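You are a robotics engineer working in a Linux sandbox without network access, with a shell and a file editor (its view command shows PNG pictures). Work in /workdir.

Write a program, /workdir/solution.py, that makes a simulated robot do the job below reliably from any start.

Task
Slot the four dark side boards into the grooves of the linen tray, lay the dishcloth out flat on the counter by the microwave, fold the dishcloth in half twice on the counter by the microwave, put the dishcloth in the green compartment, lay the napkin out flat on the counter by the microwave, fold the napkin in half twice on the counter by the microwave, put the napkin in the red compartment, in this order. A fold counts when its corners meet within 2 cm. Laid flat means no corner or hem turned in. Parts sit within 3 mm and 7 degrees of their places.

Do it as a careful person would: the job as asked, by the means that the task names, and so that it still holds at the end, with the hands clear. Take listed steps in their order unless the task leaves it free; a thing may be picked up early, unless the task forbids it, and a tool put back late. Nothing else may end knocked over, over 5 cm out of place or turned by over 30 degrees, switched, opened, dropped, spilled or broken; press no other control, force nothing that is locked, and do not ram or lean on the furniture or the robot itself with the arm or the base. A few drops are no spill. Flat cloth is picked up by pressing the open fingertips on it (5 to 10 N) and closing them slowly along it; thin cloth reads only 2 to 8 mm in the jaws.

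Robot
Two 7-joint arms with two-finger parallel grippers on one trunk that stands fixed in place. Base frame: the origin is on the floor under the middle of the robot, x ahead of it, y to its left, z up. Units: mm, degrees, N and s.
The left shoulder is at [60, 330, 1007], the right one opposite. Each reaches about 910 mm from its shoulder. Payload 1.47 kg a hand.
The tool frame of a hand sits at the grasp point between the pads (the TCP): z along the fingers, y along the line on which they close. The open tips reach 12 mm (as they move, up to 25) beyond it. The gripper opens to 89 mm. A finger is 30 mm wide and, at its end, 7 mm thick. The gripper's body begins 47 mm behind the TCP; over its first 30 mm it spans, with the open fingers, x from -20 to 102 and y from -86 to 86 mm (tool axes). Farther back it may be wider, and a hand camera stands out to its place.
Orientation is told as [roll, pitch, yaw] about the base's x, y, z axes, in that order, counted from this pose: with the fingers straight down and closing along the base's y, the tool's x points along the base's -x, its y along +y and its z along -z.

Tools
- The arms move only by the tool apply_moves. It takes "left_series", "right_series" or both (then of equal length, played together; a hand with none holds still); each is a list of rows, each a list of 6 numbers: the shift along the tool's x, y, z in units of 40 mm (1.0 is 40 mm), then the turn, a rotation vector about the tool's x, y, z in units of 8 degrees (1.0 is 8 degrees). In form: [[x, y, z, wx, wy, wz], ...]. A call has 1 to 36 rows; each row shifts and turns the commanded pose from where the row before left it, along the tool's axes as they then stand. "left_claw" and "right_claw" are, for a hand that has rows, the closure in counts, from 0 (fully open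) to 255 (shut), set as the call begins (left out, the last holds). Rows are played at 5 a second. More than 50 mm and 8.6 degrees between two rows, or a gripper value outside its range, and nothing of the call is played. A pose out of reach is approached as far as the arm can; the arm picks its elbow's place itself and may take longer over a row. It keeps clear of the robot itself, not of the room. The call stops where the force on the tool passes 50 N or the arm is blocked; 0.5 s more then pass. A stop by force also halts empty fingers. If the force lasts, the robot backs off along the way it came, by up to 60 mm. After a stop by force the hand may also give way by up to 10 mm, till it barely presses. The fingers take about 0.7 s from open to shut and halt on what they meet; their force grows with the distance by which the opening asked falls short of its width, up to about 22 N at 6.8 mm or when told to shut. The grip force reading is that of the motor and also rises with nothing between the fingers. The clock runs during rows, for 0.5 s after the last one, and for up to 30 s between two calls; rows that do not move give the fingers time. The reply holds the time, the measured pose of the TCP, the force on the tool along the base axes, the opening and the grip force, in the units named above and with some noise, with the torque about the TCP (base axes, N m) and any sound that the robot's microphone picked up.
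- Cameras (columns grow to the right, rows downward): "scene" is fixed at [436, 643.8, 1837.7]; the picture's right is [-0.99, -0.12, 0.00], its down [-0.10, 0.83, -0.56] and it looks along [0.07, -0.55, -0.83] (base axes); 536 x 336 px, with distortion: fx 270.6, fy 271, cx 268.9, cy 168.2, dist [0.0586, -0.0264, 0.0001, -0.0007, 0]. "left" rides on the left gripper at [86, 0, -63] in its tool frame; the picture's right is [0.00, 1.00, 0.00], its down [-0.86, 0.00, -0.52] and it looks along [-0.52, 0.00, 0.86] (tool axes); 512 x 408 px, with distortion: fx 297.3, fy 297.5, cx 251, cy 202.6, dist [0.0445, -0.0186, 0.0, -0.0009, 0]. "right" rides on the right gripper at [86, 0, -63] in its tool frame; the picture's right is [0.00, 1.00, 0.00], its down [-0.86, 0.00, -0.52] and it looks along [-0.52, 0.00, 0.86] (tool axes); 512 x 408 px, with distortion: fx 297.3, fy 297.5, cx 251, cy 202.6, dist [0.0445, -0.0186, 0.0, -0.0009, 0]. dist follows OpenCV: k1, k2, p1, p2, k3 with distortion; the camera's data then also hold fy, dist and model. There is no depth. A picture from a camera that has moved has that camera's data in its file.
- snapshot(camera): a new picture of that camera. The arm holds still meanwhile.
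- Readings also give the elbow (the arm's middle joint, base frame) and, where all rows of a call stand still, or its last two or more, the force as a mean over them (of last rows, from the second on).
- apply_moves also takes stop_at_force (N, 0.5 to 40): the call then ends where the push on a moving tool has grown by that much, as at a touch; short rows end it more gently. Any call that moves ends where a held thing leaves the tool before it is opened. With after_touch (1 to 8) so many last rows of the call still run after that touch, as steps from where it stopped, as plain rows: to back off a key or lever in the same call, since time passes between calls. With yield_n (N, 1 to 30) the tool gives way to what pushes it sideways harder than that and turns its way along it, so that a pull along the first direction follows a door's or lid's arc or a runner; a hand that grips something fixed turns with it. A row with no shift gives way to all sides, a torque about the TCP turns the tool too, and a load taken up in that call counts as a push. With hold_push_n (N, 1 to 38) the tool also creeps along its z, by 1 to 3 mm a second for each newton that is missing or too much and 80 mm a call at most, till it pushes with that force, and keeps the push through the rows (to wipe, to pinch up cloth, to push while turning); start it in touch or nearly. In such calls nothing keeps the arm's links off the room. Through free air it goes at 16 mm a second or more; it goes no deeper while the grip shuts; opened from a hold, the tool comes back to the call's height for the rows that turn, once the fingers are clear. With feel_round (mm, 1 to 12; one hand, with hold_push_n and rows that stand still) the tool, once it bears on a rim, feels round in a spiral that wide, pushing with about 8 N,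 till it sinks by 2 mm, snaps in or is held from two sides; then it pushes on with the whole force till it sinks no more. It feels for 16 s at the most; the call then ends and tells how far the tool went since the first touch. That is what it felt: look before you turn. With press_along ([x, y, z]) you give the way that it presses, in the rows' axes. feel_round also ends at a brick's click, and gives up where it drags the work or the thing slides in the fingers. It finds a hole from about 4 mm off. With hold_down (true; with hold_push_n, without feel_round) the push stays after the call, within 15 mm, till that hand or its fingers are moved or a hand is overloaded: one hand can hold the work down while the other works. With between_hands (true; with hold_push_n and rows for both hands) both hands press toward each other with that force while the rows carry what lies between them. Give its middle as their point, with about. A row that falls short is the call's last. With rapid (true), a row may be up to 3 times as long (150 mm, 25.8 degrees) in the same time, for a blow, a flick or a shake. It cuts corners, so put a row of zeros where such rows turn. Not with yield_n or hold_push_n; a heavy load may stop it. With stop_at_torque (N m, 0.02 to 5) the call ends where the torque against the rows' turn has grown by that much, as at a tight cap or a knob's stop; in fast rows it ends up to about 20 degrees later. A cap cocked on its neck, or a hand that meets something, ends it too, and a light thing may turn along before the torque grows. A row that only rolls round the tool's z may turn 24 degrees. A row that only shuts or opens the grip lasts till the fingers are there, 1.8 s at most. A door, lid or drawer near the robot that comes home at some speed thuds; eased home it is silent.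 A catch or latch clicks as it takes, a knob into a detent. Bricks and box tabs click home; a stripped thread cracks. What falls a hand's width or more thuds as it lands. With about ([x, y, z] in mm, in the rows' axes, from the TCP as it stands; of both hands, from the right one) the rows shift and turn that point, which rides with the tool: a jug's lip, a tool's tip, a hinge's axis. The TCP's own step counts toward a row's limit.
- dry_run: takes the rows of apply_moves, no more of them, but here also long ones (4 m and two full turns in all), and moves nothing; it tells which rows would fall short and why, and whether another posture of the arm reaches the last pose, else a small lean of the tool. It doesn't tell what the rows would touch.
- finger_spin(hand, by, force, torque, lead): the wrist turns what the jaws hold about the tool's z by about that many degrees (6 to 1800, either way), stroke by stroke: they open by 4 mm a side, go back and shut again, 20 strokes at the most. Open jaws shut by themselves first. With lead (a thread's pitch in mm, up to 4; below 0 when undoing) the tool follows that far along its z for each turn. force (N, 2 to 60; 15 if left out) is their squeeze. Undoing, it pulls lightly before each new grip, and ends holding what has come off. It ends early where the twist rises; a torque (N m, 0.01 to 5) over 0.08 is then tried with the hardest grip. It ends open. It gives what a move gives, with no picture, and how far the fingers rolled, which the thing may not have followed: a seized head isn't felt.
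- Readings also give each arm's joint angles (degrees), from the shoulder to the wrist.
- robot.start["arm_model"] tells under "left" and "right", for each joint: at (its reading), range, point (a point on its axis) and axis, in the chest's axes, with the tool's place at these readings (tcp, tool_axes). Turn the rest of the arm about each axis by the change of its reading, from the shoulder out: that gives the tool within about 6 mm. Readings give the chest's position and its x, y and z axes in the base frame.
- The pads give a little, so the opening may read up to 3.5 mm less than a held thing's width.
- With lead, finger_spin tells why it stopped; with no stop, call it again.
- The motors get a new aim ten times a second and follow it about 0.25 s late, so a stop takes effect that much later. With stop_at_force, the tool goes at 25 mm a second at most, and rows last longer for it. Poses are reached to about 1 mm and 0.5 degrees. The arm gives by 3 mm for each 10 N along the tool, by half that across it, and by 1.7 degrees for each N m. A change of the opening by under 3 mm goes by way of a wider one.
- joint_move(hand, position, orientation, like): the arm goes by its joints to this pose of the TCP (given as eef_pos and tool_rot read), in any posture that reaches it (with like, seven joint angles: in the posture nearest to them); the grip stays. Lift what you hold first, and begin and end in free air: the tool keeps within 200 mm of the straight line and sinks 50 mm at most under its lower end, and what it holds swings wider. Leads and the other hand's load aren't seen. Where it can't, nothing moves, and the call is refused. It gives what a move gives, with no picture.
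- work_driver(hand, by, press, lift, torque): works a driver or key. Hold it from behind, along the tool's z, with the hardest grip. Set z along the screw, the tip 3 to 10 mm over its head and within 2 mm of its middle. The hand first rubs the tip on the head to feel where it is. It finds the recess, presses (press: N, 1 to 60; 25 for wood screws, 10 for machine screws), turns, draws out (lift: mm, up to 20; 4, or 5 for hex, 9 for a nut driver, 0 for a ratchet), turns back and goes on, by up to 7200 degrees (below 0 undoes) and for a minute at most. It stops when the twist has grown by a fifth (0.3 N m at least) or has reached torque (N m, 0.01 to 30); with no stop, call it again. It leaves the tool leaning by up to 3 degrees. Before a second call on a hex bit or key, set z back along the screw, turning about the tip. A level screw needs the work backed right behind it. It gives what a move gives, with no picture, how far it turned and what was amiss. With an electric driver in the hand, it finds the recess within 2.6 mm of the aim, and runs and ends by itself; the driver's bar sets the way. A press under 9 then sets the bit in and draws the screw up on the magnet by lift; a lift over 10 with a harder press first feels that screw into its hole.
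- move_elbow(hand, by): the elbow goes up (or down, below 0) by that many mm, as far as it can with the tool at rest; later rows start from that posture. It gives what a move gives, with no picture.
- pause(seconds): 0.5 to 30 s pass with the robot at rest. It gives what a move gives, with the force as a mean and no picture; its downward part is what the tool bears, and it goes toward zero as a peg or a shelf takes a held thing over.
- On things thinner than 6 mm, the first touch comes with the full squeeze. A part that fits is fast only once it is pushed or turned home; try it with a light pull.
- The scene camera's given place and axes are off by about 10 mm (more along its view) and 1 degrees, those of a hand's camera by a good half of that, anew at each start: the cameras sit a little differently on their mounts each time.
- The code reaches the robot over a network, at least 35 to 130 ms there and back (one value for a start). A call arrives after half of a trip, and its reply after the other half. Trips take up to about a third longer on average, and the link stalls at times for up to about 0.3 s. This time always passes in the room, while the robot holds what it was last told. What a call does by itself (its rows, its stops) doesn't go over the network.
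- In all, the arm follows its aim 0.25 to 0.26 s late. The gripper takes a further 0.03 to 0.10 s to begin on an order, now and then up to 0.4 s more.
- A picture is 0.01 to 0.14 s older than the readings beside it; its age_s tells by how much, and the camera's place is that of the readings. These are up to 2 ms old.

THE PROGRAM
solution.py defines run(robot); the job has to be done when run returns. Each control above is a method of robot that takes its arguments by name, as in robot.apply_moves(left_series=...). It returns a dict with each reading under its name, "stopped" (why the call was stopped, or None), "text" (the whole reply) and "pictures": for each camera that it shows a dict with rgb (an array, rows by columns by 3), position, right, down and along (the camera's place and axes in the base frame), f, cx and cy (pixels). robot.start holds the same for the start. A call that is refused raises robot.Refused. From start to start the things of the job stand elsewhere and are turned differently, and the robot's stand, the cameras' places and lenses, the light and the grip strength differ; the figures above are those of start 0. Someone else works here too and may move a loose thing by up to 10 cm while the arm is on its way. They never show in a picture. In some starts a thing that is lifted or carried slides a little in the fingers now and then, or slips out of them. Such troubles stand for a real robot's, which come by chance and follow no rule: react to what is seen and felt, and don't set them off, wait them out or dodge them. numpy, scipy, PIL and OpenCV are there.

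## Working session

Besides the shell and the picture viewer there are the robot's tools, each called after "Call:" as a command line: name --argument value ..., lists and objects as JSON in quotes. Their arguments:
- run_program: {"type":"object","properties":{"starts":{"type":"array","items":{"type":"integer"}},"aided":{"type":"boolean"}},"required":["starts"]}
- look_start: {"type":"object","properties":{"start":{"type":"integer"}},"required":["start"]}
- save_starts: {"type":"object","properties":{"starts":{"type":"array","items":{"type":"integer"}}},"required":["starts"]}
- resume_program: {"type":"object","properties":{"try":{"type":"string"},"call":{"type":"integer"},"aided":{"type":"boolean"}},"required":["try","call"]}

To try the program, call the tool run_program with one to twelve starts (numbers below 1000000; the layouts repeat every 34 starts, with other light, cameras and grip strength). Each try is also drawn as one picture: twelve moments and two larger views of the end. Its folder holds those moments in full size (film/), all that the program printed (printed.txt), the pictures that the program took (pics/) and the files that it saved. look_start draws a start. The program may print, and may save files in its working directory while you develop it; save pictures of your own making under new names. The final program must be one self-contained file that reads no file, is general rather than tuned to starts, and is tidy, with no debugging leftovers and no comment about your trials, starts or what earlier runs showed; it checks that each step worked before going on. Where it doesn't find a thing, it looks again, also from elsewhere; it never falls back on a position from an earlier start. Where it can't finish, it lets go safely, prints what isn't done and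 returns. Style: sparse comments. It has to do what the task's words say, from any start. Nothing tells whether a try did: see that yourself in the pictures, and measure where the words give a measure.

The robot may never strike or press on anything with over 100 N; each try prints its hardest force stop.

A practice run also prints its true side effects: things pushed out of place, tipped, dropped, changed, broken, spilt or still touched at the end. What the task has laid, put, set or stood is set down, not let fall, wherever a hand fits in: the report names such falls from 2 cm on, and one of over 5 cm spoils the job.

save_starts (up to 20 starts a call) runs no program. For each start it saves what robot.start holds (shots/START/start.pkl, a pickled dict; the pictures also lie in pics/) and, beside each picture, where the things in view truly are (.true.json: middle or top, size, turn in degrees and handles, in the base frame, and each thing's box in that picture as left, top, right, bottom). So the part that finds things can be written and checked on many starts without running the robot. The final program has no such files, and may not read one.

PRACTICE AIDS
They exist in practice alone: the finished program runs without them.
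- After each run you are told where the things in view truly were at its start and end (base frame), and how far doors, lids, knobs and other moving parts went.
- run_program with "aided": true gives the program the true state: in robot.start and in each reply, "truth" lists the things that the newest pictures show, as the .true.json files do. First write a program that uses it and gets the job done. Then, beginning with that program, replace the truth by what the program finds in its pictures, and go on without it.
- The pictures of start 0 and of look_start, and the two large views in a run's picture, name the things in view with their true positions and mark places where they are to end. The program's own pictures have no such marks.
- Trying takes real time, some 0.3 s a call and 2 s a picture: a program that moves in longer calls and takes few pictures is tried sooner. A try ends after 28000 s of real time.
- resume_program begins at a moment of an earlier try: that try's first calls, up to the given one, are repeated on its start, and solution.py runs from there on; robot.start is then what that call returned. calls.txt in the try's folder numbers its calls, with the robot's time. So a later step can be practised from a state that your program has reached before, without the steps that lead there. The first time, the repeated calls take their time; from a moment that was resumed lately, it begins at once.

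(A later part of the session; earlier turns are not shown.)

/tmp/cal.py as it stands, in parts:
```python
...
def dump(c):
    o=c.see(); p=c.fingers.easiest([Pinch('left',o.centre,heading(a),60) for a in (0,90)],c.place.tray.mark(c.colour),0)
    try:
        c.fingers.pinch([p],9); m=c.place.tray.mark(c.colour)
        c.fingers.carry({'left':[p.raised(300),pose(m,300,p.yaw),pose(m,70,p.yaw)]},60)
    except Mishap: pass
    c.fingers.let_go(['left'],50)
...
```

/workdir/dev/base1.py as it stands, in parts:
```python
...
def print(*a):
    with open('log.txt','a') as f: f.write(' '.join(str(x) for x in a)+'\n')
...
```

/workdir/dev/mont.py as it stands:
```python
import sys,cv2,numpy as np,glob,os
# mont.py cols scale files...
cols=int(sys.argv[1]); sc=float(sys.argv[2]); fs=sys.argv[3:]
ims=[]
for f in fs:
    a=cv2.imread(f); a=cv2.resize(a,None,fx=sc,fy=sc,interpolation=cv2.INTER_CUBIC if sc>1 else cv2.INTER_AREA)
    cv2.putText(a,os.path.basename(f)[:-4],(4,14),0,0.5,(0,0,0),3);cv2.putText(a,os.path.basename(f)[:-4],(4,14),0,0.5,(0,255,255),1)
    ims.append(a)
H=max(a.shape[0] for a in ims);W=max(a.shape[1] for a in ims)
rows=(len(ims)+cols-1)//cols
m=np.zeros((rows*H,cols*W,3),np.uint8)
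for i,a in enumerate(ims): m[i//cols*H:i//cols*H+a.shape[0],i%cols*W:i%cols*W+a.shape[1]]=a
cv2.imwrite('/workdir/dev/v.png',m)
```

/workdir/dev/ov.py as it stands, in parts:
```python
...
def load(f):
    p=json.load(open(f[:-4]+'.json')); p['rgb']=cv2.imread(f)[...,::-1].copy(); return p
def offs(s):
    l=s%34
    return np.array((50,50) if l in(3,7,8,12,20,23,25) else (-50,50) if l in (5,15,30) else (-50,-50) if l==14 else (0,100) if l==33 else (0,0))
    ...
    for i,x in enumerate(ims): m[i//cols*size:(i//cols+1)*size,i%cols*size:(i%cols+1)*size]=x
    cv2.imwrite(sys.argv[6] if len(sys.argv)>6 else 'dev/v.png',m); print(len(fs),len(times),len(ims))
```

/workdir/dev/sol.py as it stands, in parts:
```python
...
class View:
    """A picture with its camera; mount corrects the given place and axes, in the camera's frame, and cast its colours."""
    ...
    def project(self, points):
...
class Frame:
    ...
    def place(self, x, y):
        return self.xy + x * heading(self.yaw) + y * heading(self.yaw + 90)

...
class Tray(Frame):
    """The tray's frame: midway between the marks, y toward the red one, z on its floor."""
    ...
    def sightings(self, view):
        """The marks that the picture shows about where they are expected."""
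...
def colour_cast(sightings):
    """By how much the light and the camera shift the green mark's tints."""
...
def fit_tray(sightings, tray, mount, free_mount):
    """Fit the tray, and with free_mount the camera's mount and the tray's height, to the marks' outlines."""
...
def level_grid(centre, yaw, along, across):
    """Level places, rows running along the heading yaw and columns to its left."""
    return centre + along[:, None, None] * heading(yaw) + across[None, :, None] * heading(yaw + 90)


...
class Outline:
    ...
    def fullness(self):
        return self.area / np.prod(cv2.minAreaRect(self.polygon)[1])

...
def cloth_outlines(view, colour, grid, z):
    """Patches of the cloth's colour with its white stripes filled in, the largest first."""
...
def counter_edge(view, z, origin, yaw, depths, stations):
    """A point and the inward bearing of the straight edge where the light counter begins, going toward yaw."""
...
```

View /workdir/dev/v1.png

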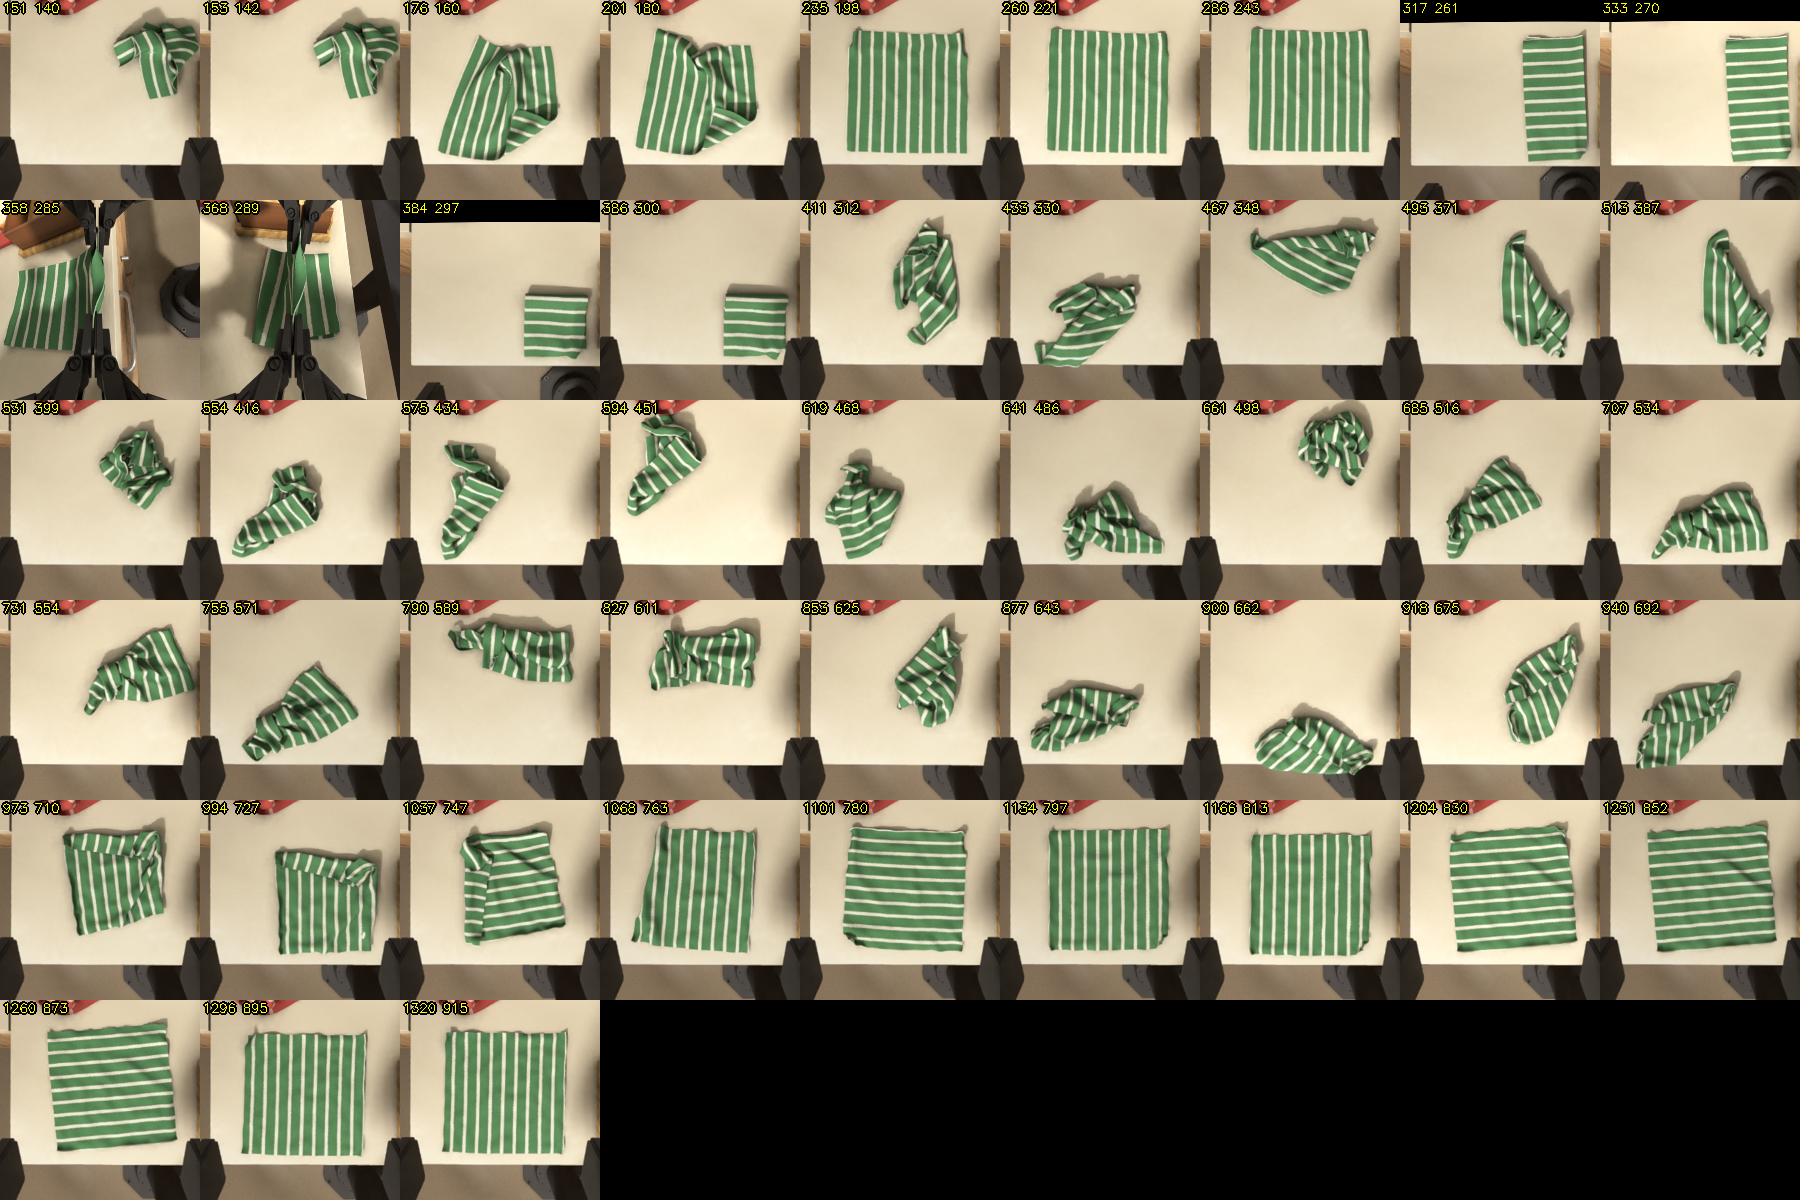

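View /workdir/dev/v2.png

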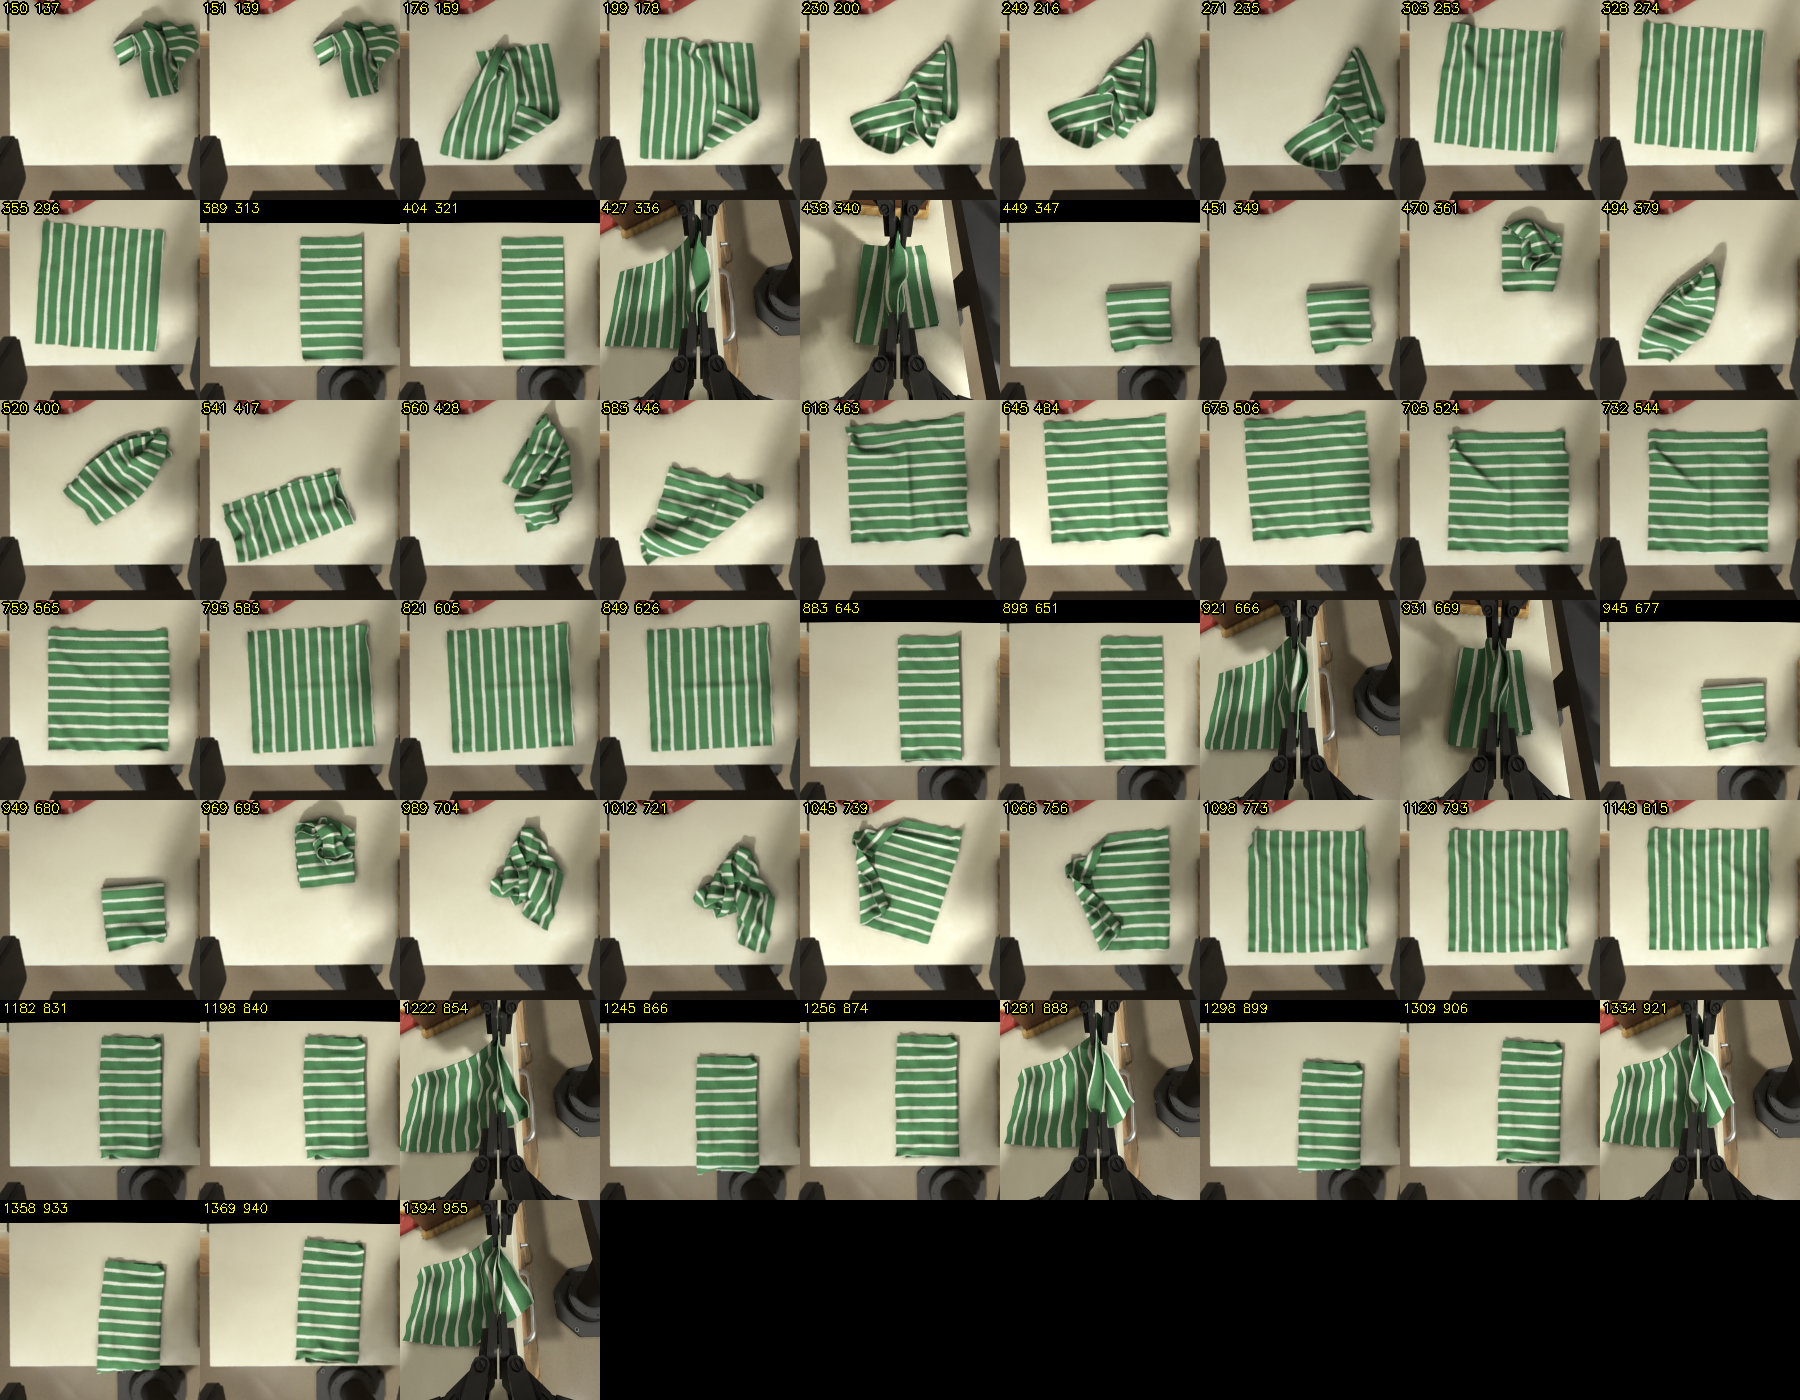

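View /workdir/dev/v3.png

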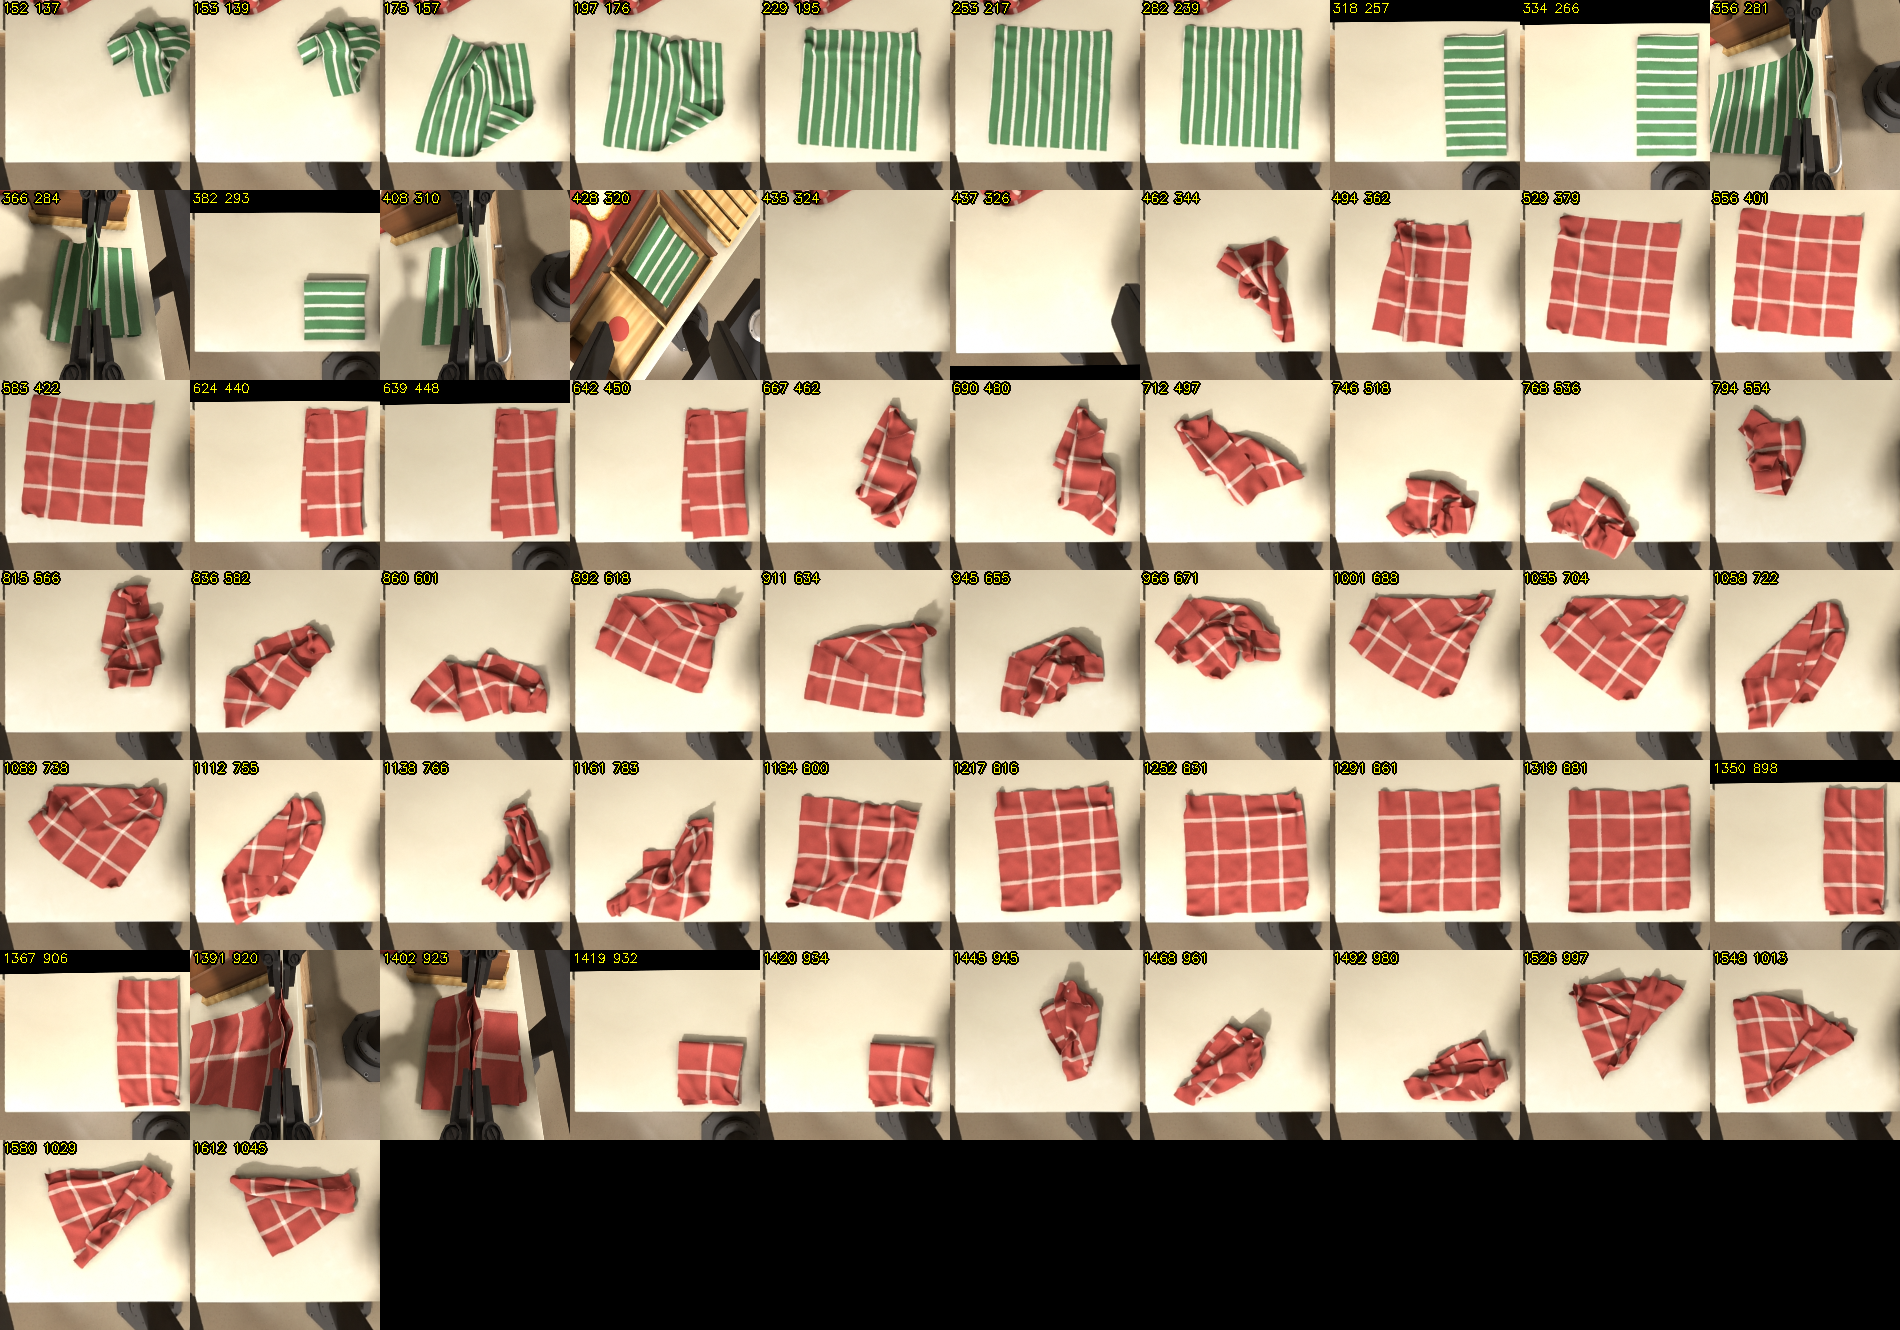

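```bash
cd /workdir && python3 dev/ov.py 076/514 150 2000 10 170 dev/v1.png; python3 dev/ov.py 076/523 150 2000 11 165 dev/v2.png
cat > dev/zoom.py <<'E'
import sys; sys.path.insert(0,'/workdir/dev')
from ov import *
ims=[]
for a in sys.argv[2:]:
    s,n,col=a.split(':'); p=load('runs/076_start%s/pics/%s_left.png'%(s,n)); v=S.View(p)
    col={'g':'green','r':'red'}[col]
    grid=S.level_grid(np.array([360,290.])+offs(int(s)),0,np.arange(-75.,545),np.arange(-255.,285))
    o=S.cloth_outlines(v,col,grid,912)[0]
    h=max(cv2.minAreaRect(o.polygon)[1])/2+25
    g=S.level_grid(o.centre,180,np.linspace(-h,h,450),np.linspace(-h,h,450))
    px=v.project(np.dstack([g,np.full(g.shape[:2],912)])).astype(np.float32)
    im=cv2.remap(p['rgb'][...,::-1].copy(),px,None,cv2.INTER_CUBIC)
    q=((o.centre-o.points)[:,::-1]+h)/(2*h)*449
    for x in q[::4]: cv2.circle(im,tuple(np.rint(x).astype(int)),0,(255,0,0),-1)
    tx='%s %.3f %dx%d'%(a,o.fullness(),*cv2.minAreaRect(o.polygon)[1])
    cv2.putText(im,tx,(2,14),0,0.5,(0,0,0),1); ims.append(im)
c=int(sys.argv[1])
while len(ims)%c: ims.append(0*im)
cv2.imwrite('dev/v.png',np.vstack([np.hstack(ims[i:i+c]) for i in range(0,len(ims),c)]))
E
python3 dev/zoom.py 4 522:270:g 522:297:g 510:321:g 510:347:g 510:677:g 518:422:r 518:448:r 518:932:r
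```

```text
78 78 47
106 106 75
```

View /workdir/dev/v.png

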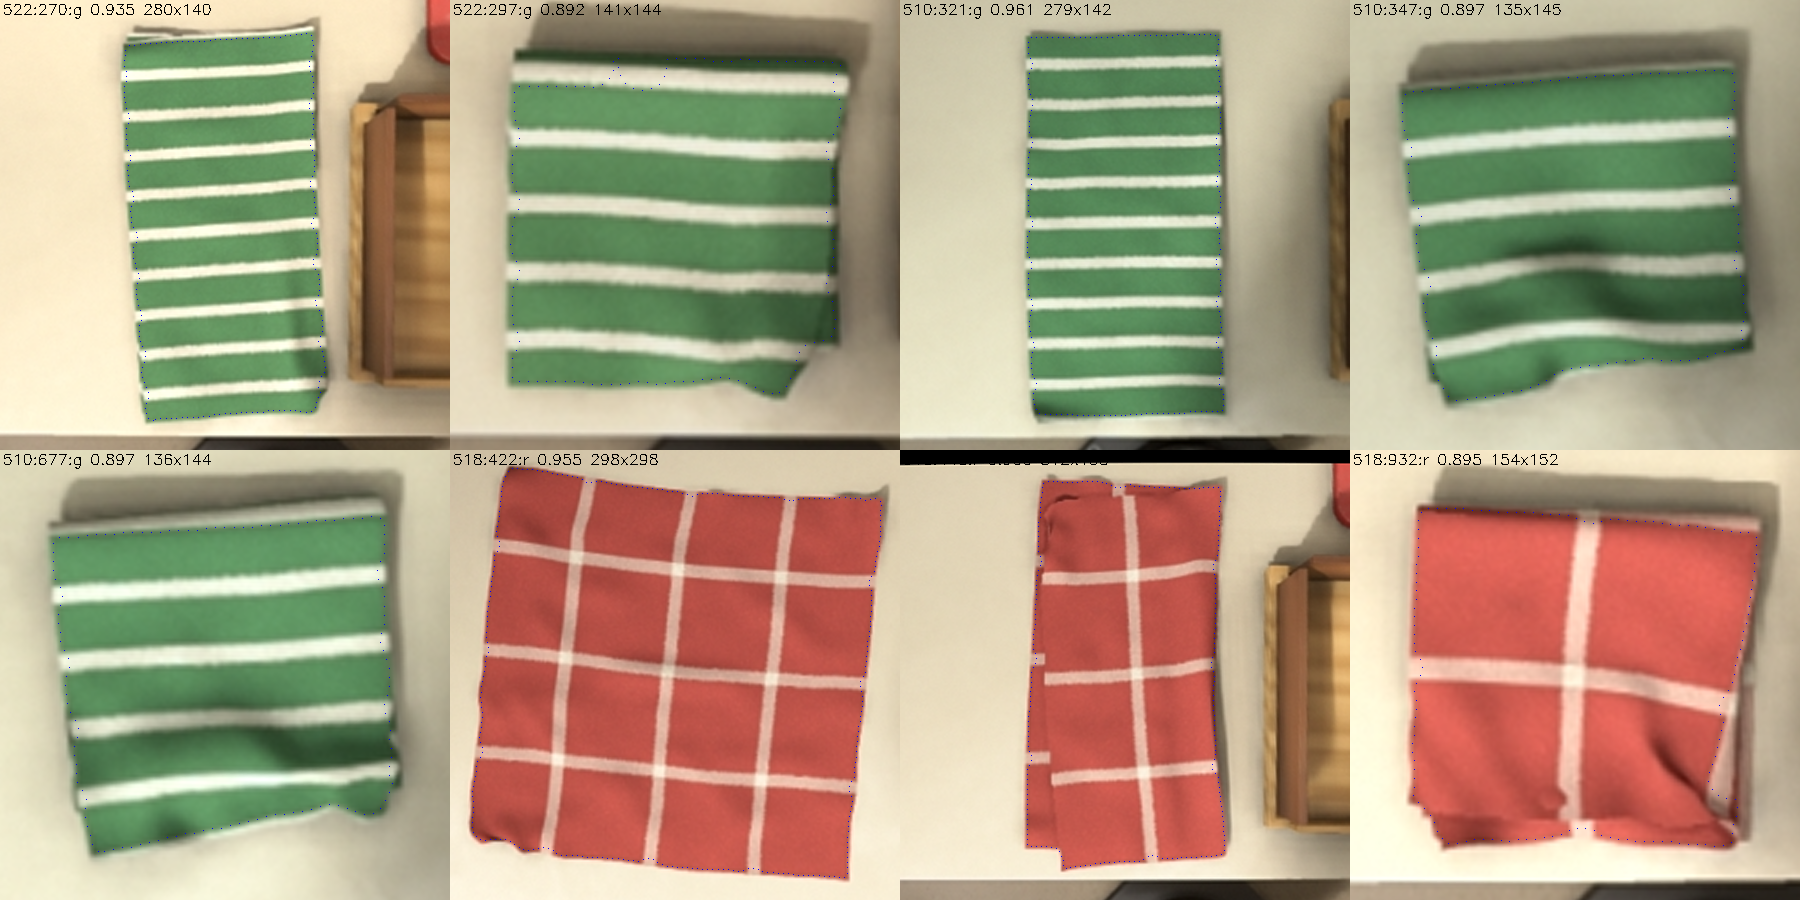

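View /workdir/dev/v1.png

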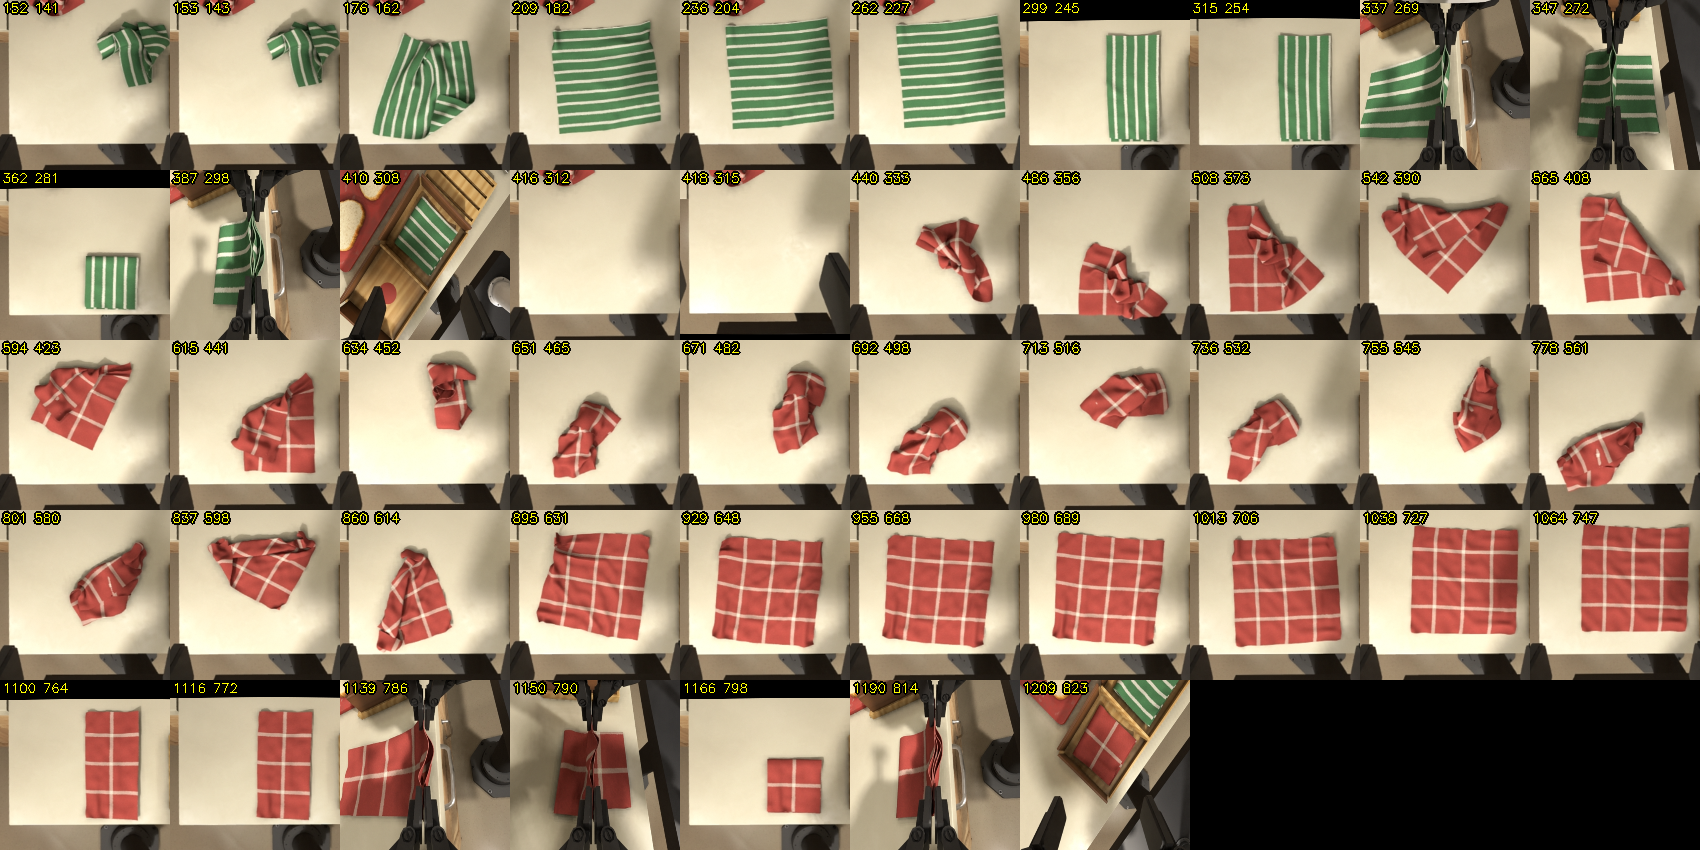

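View /workdir/dev/v2.png

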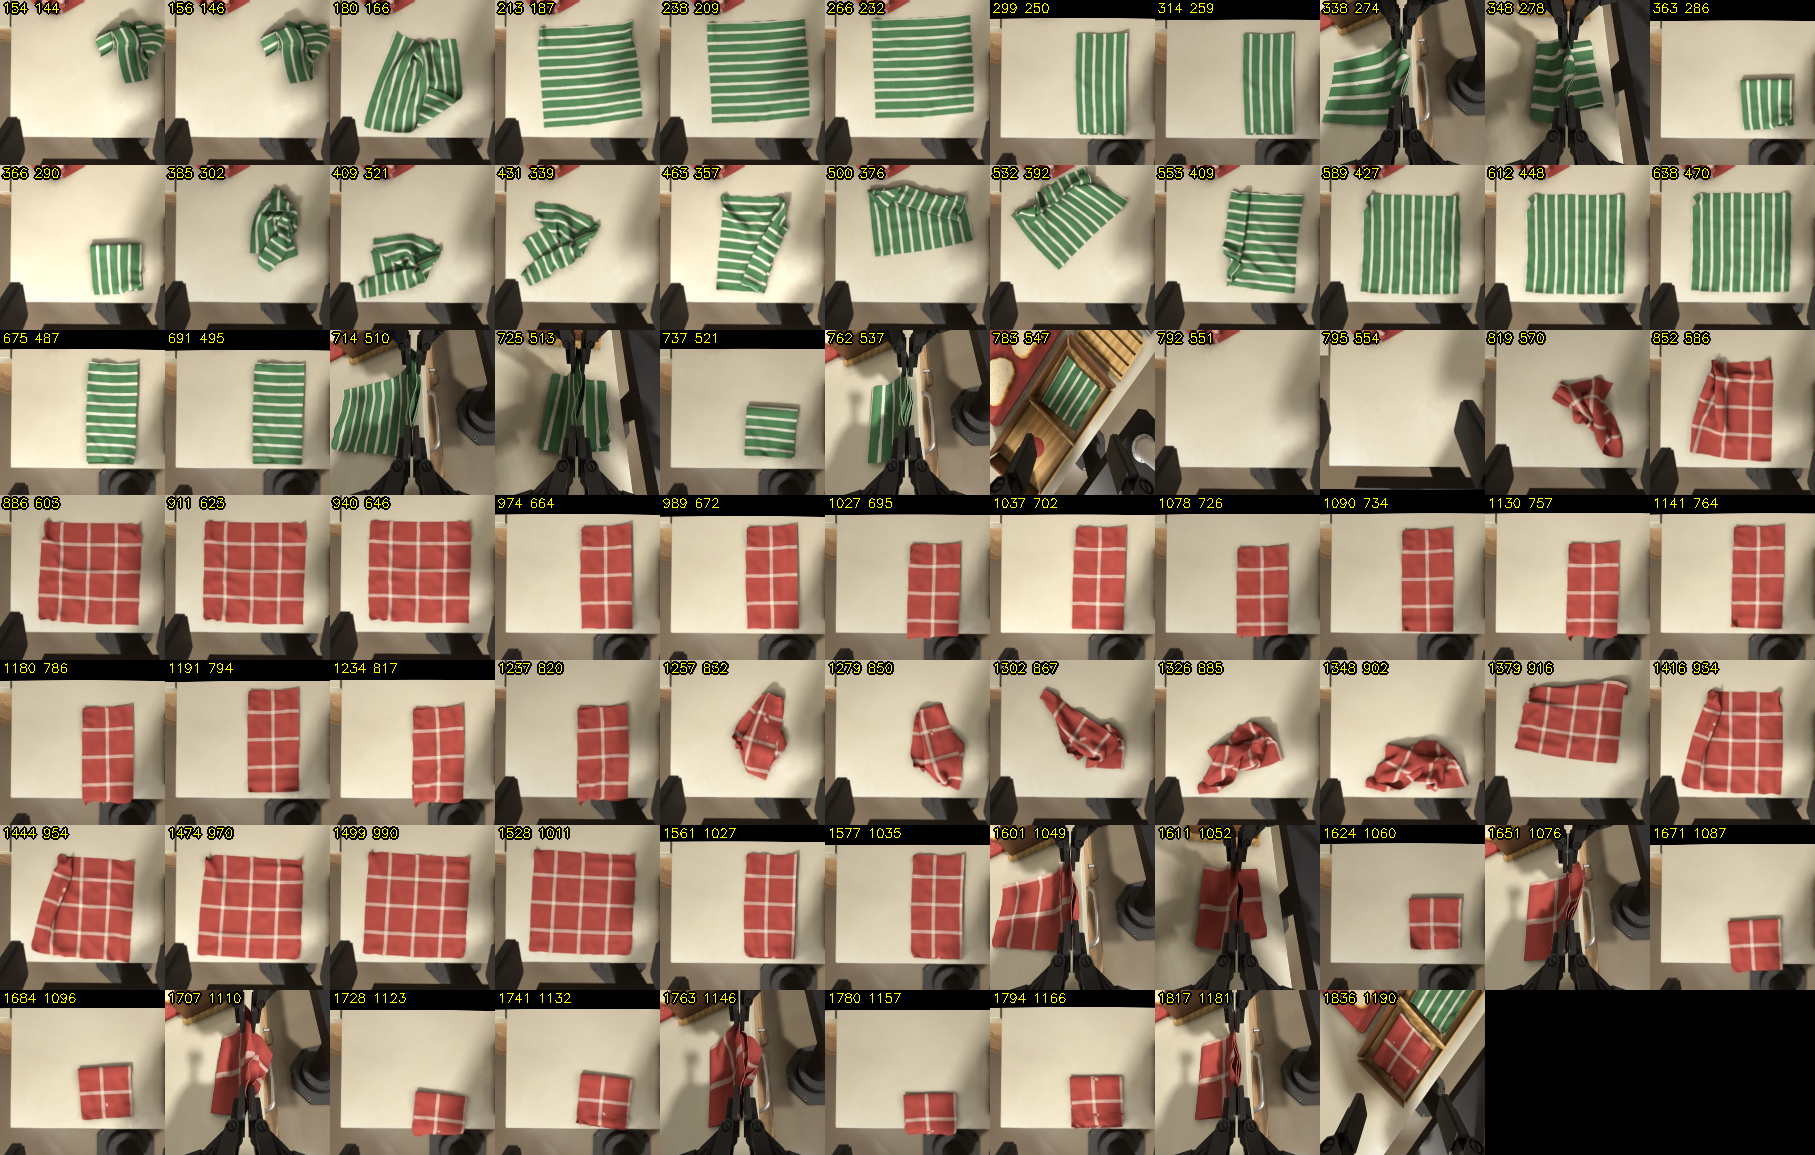

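```bash
cd /workdir && cat > dev/recal.py <<'E'
import sys,pickle; sys.path.insert(0,'/workdir/dev')
from ov import *
def cal(r,s):
    d='runs/%s_start%d'%(r,s); cache='dev/recal_%s_%d.pkl'%(r,s)
    if os.path.exists(cache): return pickle.load(open(cache,'rb'))
    fs=sorted(glob.glob(d+'/pics/*.png'),key=lambda f:int(os.path.basename(f).split('_')[0]))
    fs=[f for f in fs if not os.path.basename(f).startswith('000')]
    o=offs(s); tray=S.Tray(502+o[0],-145+o[1],926,0); out={}
    for hand in S.HANDS:
        ps=[load(f) for f in fs if hand in f][:6] if 0 else [load(f) for f in [f for f in fs if hand in f][:6]]
        sg=sum((tray.sightings(S.View(p)) for p in ps),[])
        t,m,mis=S.fit_tray(sg,tray,np.zeros(6),True); out[hand]=(t.z,m,S.colour_cast(sg))
    counter=(out['left'][0]+out['right'][0])/2-16
    v=S.View(load([f for f in fs if 'left' in f][6]),*out['left'][1:])
    front=S.counter_edge(v,counter,tray.place(0,420),0,np.arange(-300.0,-20),np.arange(-150.0,150,2))
    out['counter']=counter; out['front']=front
    pickle.dump(out,open(cache,'wb')); return out
if __name__=='__main__':
  for s in map(int,sys.argv[2:]):
    c=cal(sys.argv[1],s); print(s,'counter %.1f (l %.1f r %.1f)'%(c['counter'],c['left'][0]-16,c['right'][0]-16),'front',np.round(c['front'][0]-offs(s),1),c['front'][1],np.round(c['left'][1],1))
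E
python3 dev/recal.py 076 510 514 516 518 519 520 & python3 dev/recal.py 076 521 522 523 527 528; wait
awk '$2>985 && $2<1040' runs/076_start523/calls.txt | awk '{printf "%s:%s%s ", $1,$2,substr($4,1,1)}'; echo; awk '$2>1575 && $2<1626' runs/076_start523/calls.txt | awk '{printf "%s:%s%s ", $1,$2,substr($4,1,1)}'; echo; grep -v "apply_moves$\|snapshot$" runs/076_start5*/calls.txt | cut -c6-100 | head -40; grep -n "def watch" -A12 dev/*.py | head -30; ls runs/076_start525/pics/*.png | xargs -n1 basename | tr '\n' ' '
```

```text
521 counter 909.3 (l 908.3 r 910.2) front [360. 275.] 0.0 [ 0.7 -4.3  4.3 -0.2  0.2  0.3]
522 counter 910.8 (l 911.1 r 910.4) front [361. 275.] 0.0 [ 4.1  5.  -9.4 -0.1  0.1 -0.3]
523 counter 910.3 (l 910.7 r 909.9) front [360. 275.] 0.0 [ -1.5   4.5 -11.4   0.3   0.1  -0.5]
527 counter 910.3 (l 909.7 r 910.8) front [359. 275.] 0.0 [ 2.3  1.5 -0.9 -0.9  0.2 -0.3]
528 counter 910.0 (l 910.0 r 909.9) front [360. 275.] 0.0 [  2.   -3.9 -14.7   0.2   0.4  -0.5]
510 counter 910.7 (l 911.5 r 909.8) front [359. 275.] 0.0 [ 0.2  6.7 -6.  -0.1  0.2  0.5]
514 counter 909.7 (l 909.9 r 909.6) front [360. 275.] 0.0 [ 0.6 -4.1 -6.1 -0.   0.   0.4]
516 counter 909.4 (l 907.8 r 911.1) front [362. 275.] 0.0 [ 2.4 -8.2  0.7  0.4  0.4  0.3]
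518 counter 910.4 (l 910.3 r 910.5) front [360. 275.] 0.0 [-0.2 -1.   8.2  0.   0.6  0.2]
519 counter 910.0 (l 910.6 r 909.3) front [361. 275.] 0.0 [ 0.5 -1.   4.9 -0.   0.3  0.1]
520 counter 910.5 (l 910.7 r 910.3) front [361. 275.] 0.0 [ 7.   1.4  4.2  0.3 -0.  -0.7]
611:985.4a 612:987.0a 613:989.5a 614:989.6s 615:991.9a 616:993.5a 617:995.9a 618:996.7a 619:998.1a 620:1002.9a 621:1004.7a 622:1007.0a 623:1008.5a 624:1009.5a 625:1010.5a 626:1011.8a 627:1013.0a 628:1015.4a 629:1016.3a 630:1018.4a 631:1020.0a 632:1021.4a 633:1022.9a 634:1023.7a 635:1026.9a 636:1027.0s 637:1029.3a 638:1030.9a 639:1033.5a 640:1034.3a 641:1035.7a 642:1037.4a 643:1037.5s 644:1039.8a 
967:1577.1a 968:1577.2s 969:1580.2a 970:1581.8a 971:1584.2a 972:1585.0a 973:1586.4a 974:1590.4a 975:1592.2a 976:1594.7a 977:1595.7a 978:1596.7a 979:1598.2a 980:1599.5a 981:1601.3a 982:1601.4s 983:1609.4a 984:1611.4a 985:1611.5s 986:1614.6a 987:1615.6a 988:1618.7a 989:1620.3a 990:1622.1a 991:1624.7a 992:1624.8s 
076_start510/calls.txt:113 149.9 s joint_move
076_start510/calls.txt:454 674.9 s joint_move
076_start510/calls.txt:527 791.6 s joint_move
076_start510/calls.txt:528 793.6 s joint_move
076_start510/calls.txt:619 945.8 s joint_move
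076_start510/calls.txt:622 949.1 s joint_move
076_start510/calls.txt:679 1045.0 s joint_move
076_start510/calls.txt:712 1098.3 s joint_move
076_start510/calls.txt:753 1148.1 s joint_move
076_start510/calls.txt:803 1245.8 s joint_move
076_start510/calls.txt:868 1358.2 s joint_move
076_start514/calls.txt:116 152.1 s joint_move
076_start514/calls.txt:152 209.5 s joint_move
076_start514/calls.txt:241 362.8 s joint_move
076_start514/calls.txt:269 414.2 s joint_move
076_start514/calls.txt:270 416.3 s joint_move
076_start514/calls.txt:542 837.2 s joint_move
076_start514/calls.txt:574 895.1 s joint_move
076_start514/calls.txt:590 929.4 s joint_move
076_start514/calls.txt:646 1011.4 s joint_move
076_start514/calls.txt:647 1013.2 s joint_move
076_start514/calls.txt:736 1166.2 s joint_move
076_start516/calls.txt:112 155.6 s joint_move
076_start516/calls.txt:203 312.9 s joint_move
076_start516/calls.txt:263 425.8 s joint_move
076_start516/calls.txt:264 429.7 s joint_move
076_start516/calls.txt:267 432.9 s joint_move
076_start516/calls.txt:299 493.5 s joint_move
076_start516/calls.txt:375 608.5 s joint_move
076_start518/calls.txt:111 150.1 s joint_move
076_start518/calls.txt:112 152.2 s joint_move
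076_start518/calls.txt:252 382.3 s joint_move
076_start518/calls.txt:280 433.2 s joint_move
076_start518/calls.txt:281 435.2 s joint_move
076_start518/calls.txt:316 494.6 s joint_move
076_start518/calls.txt:332 529.1 s joint_move
076_start518/calls.txt:353 556.5 s joint_move
076_start518/calls.txt:465 746.6 s joint_move
076_start518/calls.txt:597 945.1 s joint_move
076_start518/calls.txt:753 1217.4 s joint_move
dev/dbg.py:71:def watch(f,tag):
dev/dbg.py-72-    a=f.arms
dev/dbg.py-73-    if tag not in('shut','laid','lifted','slid') and not _S.get('watch'): return
dev/dbg.py-74-    v=a.look('left'); _S['w']=_S.get('w',0)+1; im=v.rgb[...,::-1].copy(); cv2.putText(im,tag,(5,45),0,0.8,(255,0,255),2); cv2.imwrite('w%02d.jpg'%_S['w'],im)
dev/dbg.py-75-    t=true_cloth(_S['colour']); log('  w',tag,t and np.array(t['own_corners']).astype(int).tolist(),[a.width(h) for h in HANDS],[a.force(h).round().astype(int).tolist() for h in HANDS],[round(float(np.linalg.norm(a.measured(h)-a.aim[h]))) for h in HANDS]); keep(_S['c'],tag)
--
dev/sol.py:1754:def watch(f,tag):
dev/sol.py-1755-    a=f.arms
dev/sol.py-1756-    if tag not in('shut','laid','lifted','slid') and not _S.get('watch'): return
dev/sol.py-1757-    v=a.look('left'); _S['w']=_S.get('w',0)+1; im=v.rgb[...,::-1].copy(); cv2.putText(im,tag,(5,45),0,0.8,(255,0,255),2); cv2.imwrite('w%02d.jpg'%_S['w'],im)
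dev/sol.py-1758-    t=true_cloth(_S['colour']); log('  w',tag,t and np.array(t['own_corners']).astype(int).tolist(),[a.width(h) for h in HANDS],[a.force(h).round().astype(int).tolist() for h in HANDS],[round(float(np.linalg.norm(a.measured(h)-a.aim[h]))) for h in HANDS]); keep(_S['c'],tag)
000_left.png 000_right.png 000_scene.png 003_left.png 006_left.png 008_left.png 010_left.png 012_left.png 015_left.png 019_right.png 021_right.png 023_right.png 026_right.png 028_right.png 030_right.png 033_right.png 035_right.png 038_right.png 044_right.png 050_right.png 062_right.png 069_right.png 078_right.png 105_right.png 114_right.png 131_right.png 133_right.png 139_right.png 148_right.png 165_right.png 168_right.png 173_right.png 182_right.png 196_right.png 198_right.png 200_right.png 202_right.png 206_right.png 208_right.png 210_right.png 217_right.png 219_right.png 221_right.png 224_right.png 226_right.png 229_right.png 235_right.png 237_right.png 240_right.png 243_right.png 245_right.png 247_right.png 254_right.png 256_right.png 258_right.png 261_right.png 263_right.png 266_right.png 272_right.png 274_right.png 276_right.png 280_right.png 282_right.png 284_right.png 290_right.png 292_right.png 295_right.png 298_right.png 300_right.png 302_right.png 
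```

```bash
cd /workdir && python3 dev/zoom.py 4 523:646:r 523:672:r 523:695:r 523:702:r 523:757:r 523:794:r 523:286:g 523:1060:r; cp dev/v.png dev/v1.png; cd runs/076_start525/pics; python3 ../../../dev/mont.py 5 0.72 062_right.png 105_right.png 131_right.png 139_right.png 148_right.png 165_right.png 168_right.png 173_right.png 182_right.png 196_right.png 198_right.png 200_right.png 202_right.png 206_right.png 210_right.png; cd /workdir; awk '$2>60 && $2<260' runs/076_start525/calls.txt | awk '{printf "%s%s ", $2,($4=="snapshot")?"S\n":""}'
```

```text
62.6 63.8 65.4 68.0 68.2S
 69.2 72.1 73.1 74.2 75.2 76.6 77.6 77.7S
 78.8 80.4 81.2 82.0 82.8 83.7 85.1 86.3 87.9 88.9 91.3 92.7 94.0 96.3 97.1 98.1 100.7 101.9 103.5 104.4 105.5 105.6S
 106.6 109.7 110.7 111.7 112.7 114.1 115.1 115.2S
 116.4 118.0 118.8 119.6 120.5 121.9 123.1 125.8 126.8 128.1 130.8 131.8 134.4 134.5S
 136.8 136.9S
 139.5 140.7 142.3 145.1 145.2S
 146.1 148.9 149.9 151.5 152.5 153.9 155.1 155.2S
 156.4 158.0 158.9 159.7 160.5 161.3 162.5 163.7 166.1 167.1 168.3 171.2 172.0 174.7 174.8S
 177.0 177.1S
 179.8 180.8 182.4 185.9 186.0S
 186.9 189.5 190.8 192.6 193.6 195.0 196.0 196.1S
 197.2 198.8 199.6 200.8 202.0 204.5 205.9 207.1 209.8 210.7 212.6 212.7S
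 214.1 214.2S
 215.2 215.3S
 219.2 219.3S
 220.4 221.9 222.1S
 223.2 223.3S
 227.4 227.5S
 230.1 231.3 232.6 233.6 235.8 235.8S
 237.6 237.7S
 241.7 241.8S
 243.6 245.2 245.3S
 247.1 247.2S
 251.4 251.5S
 254.1 255.3 256.6 258.3 259.9 
```

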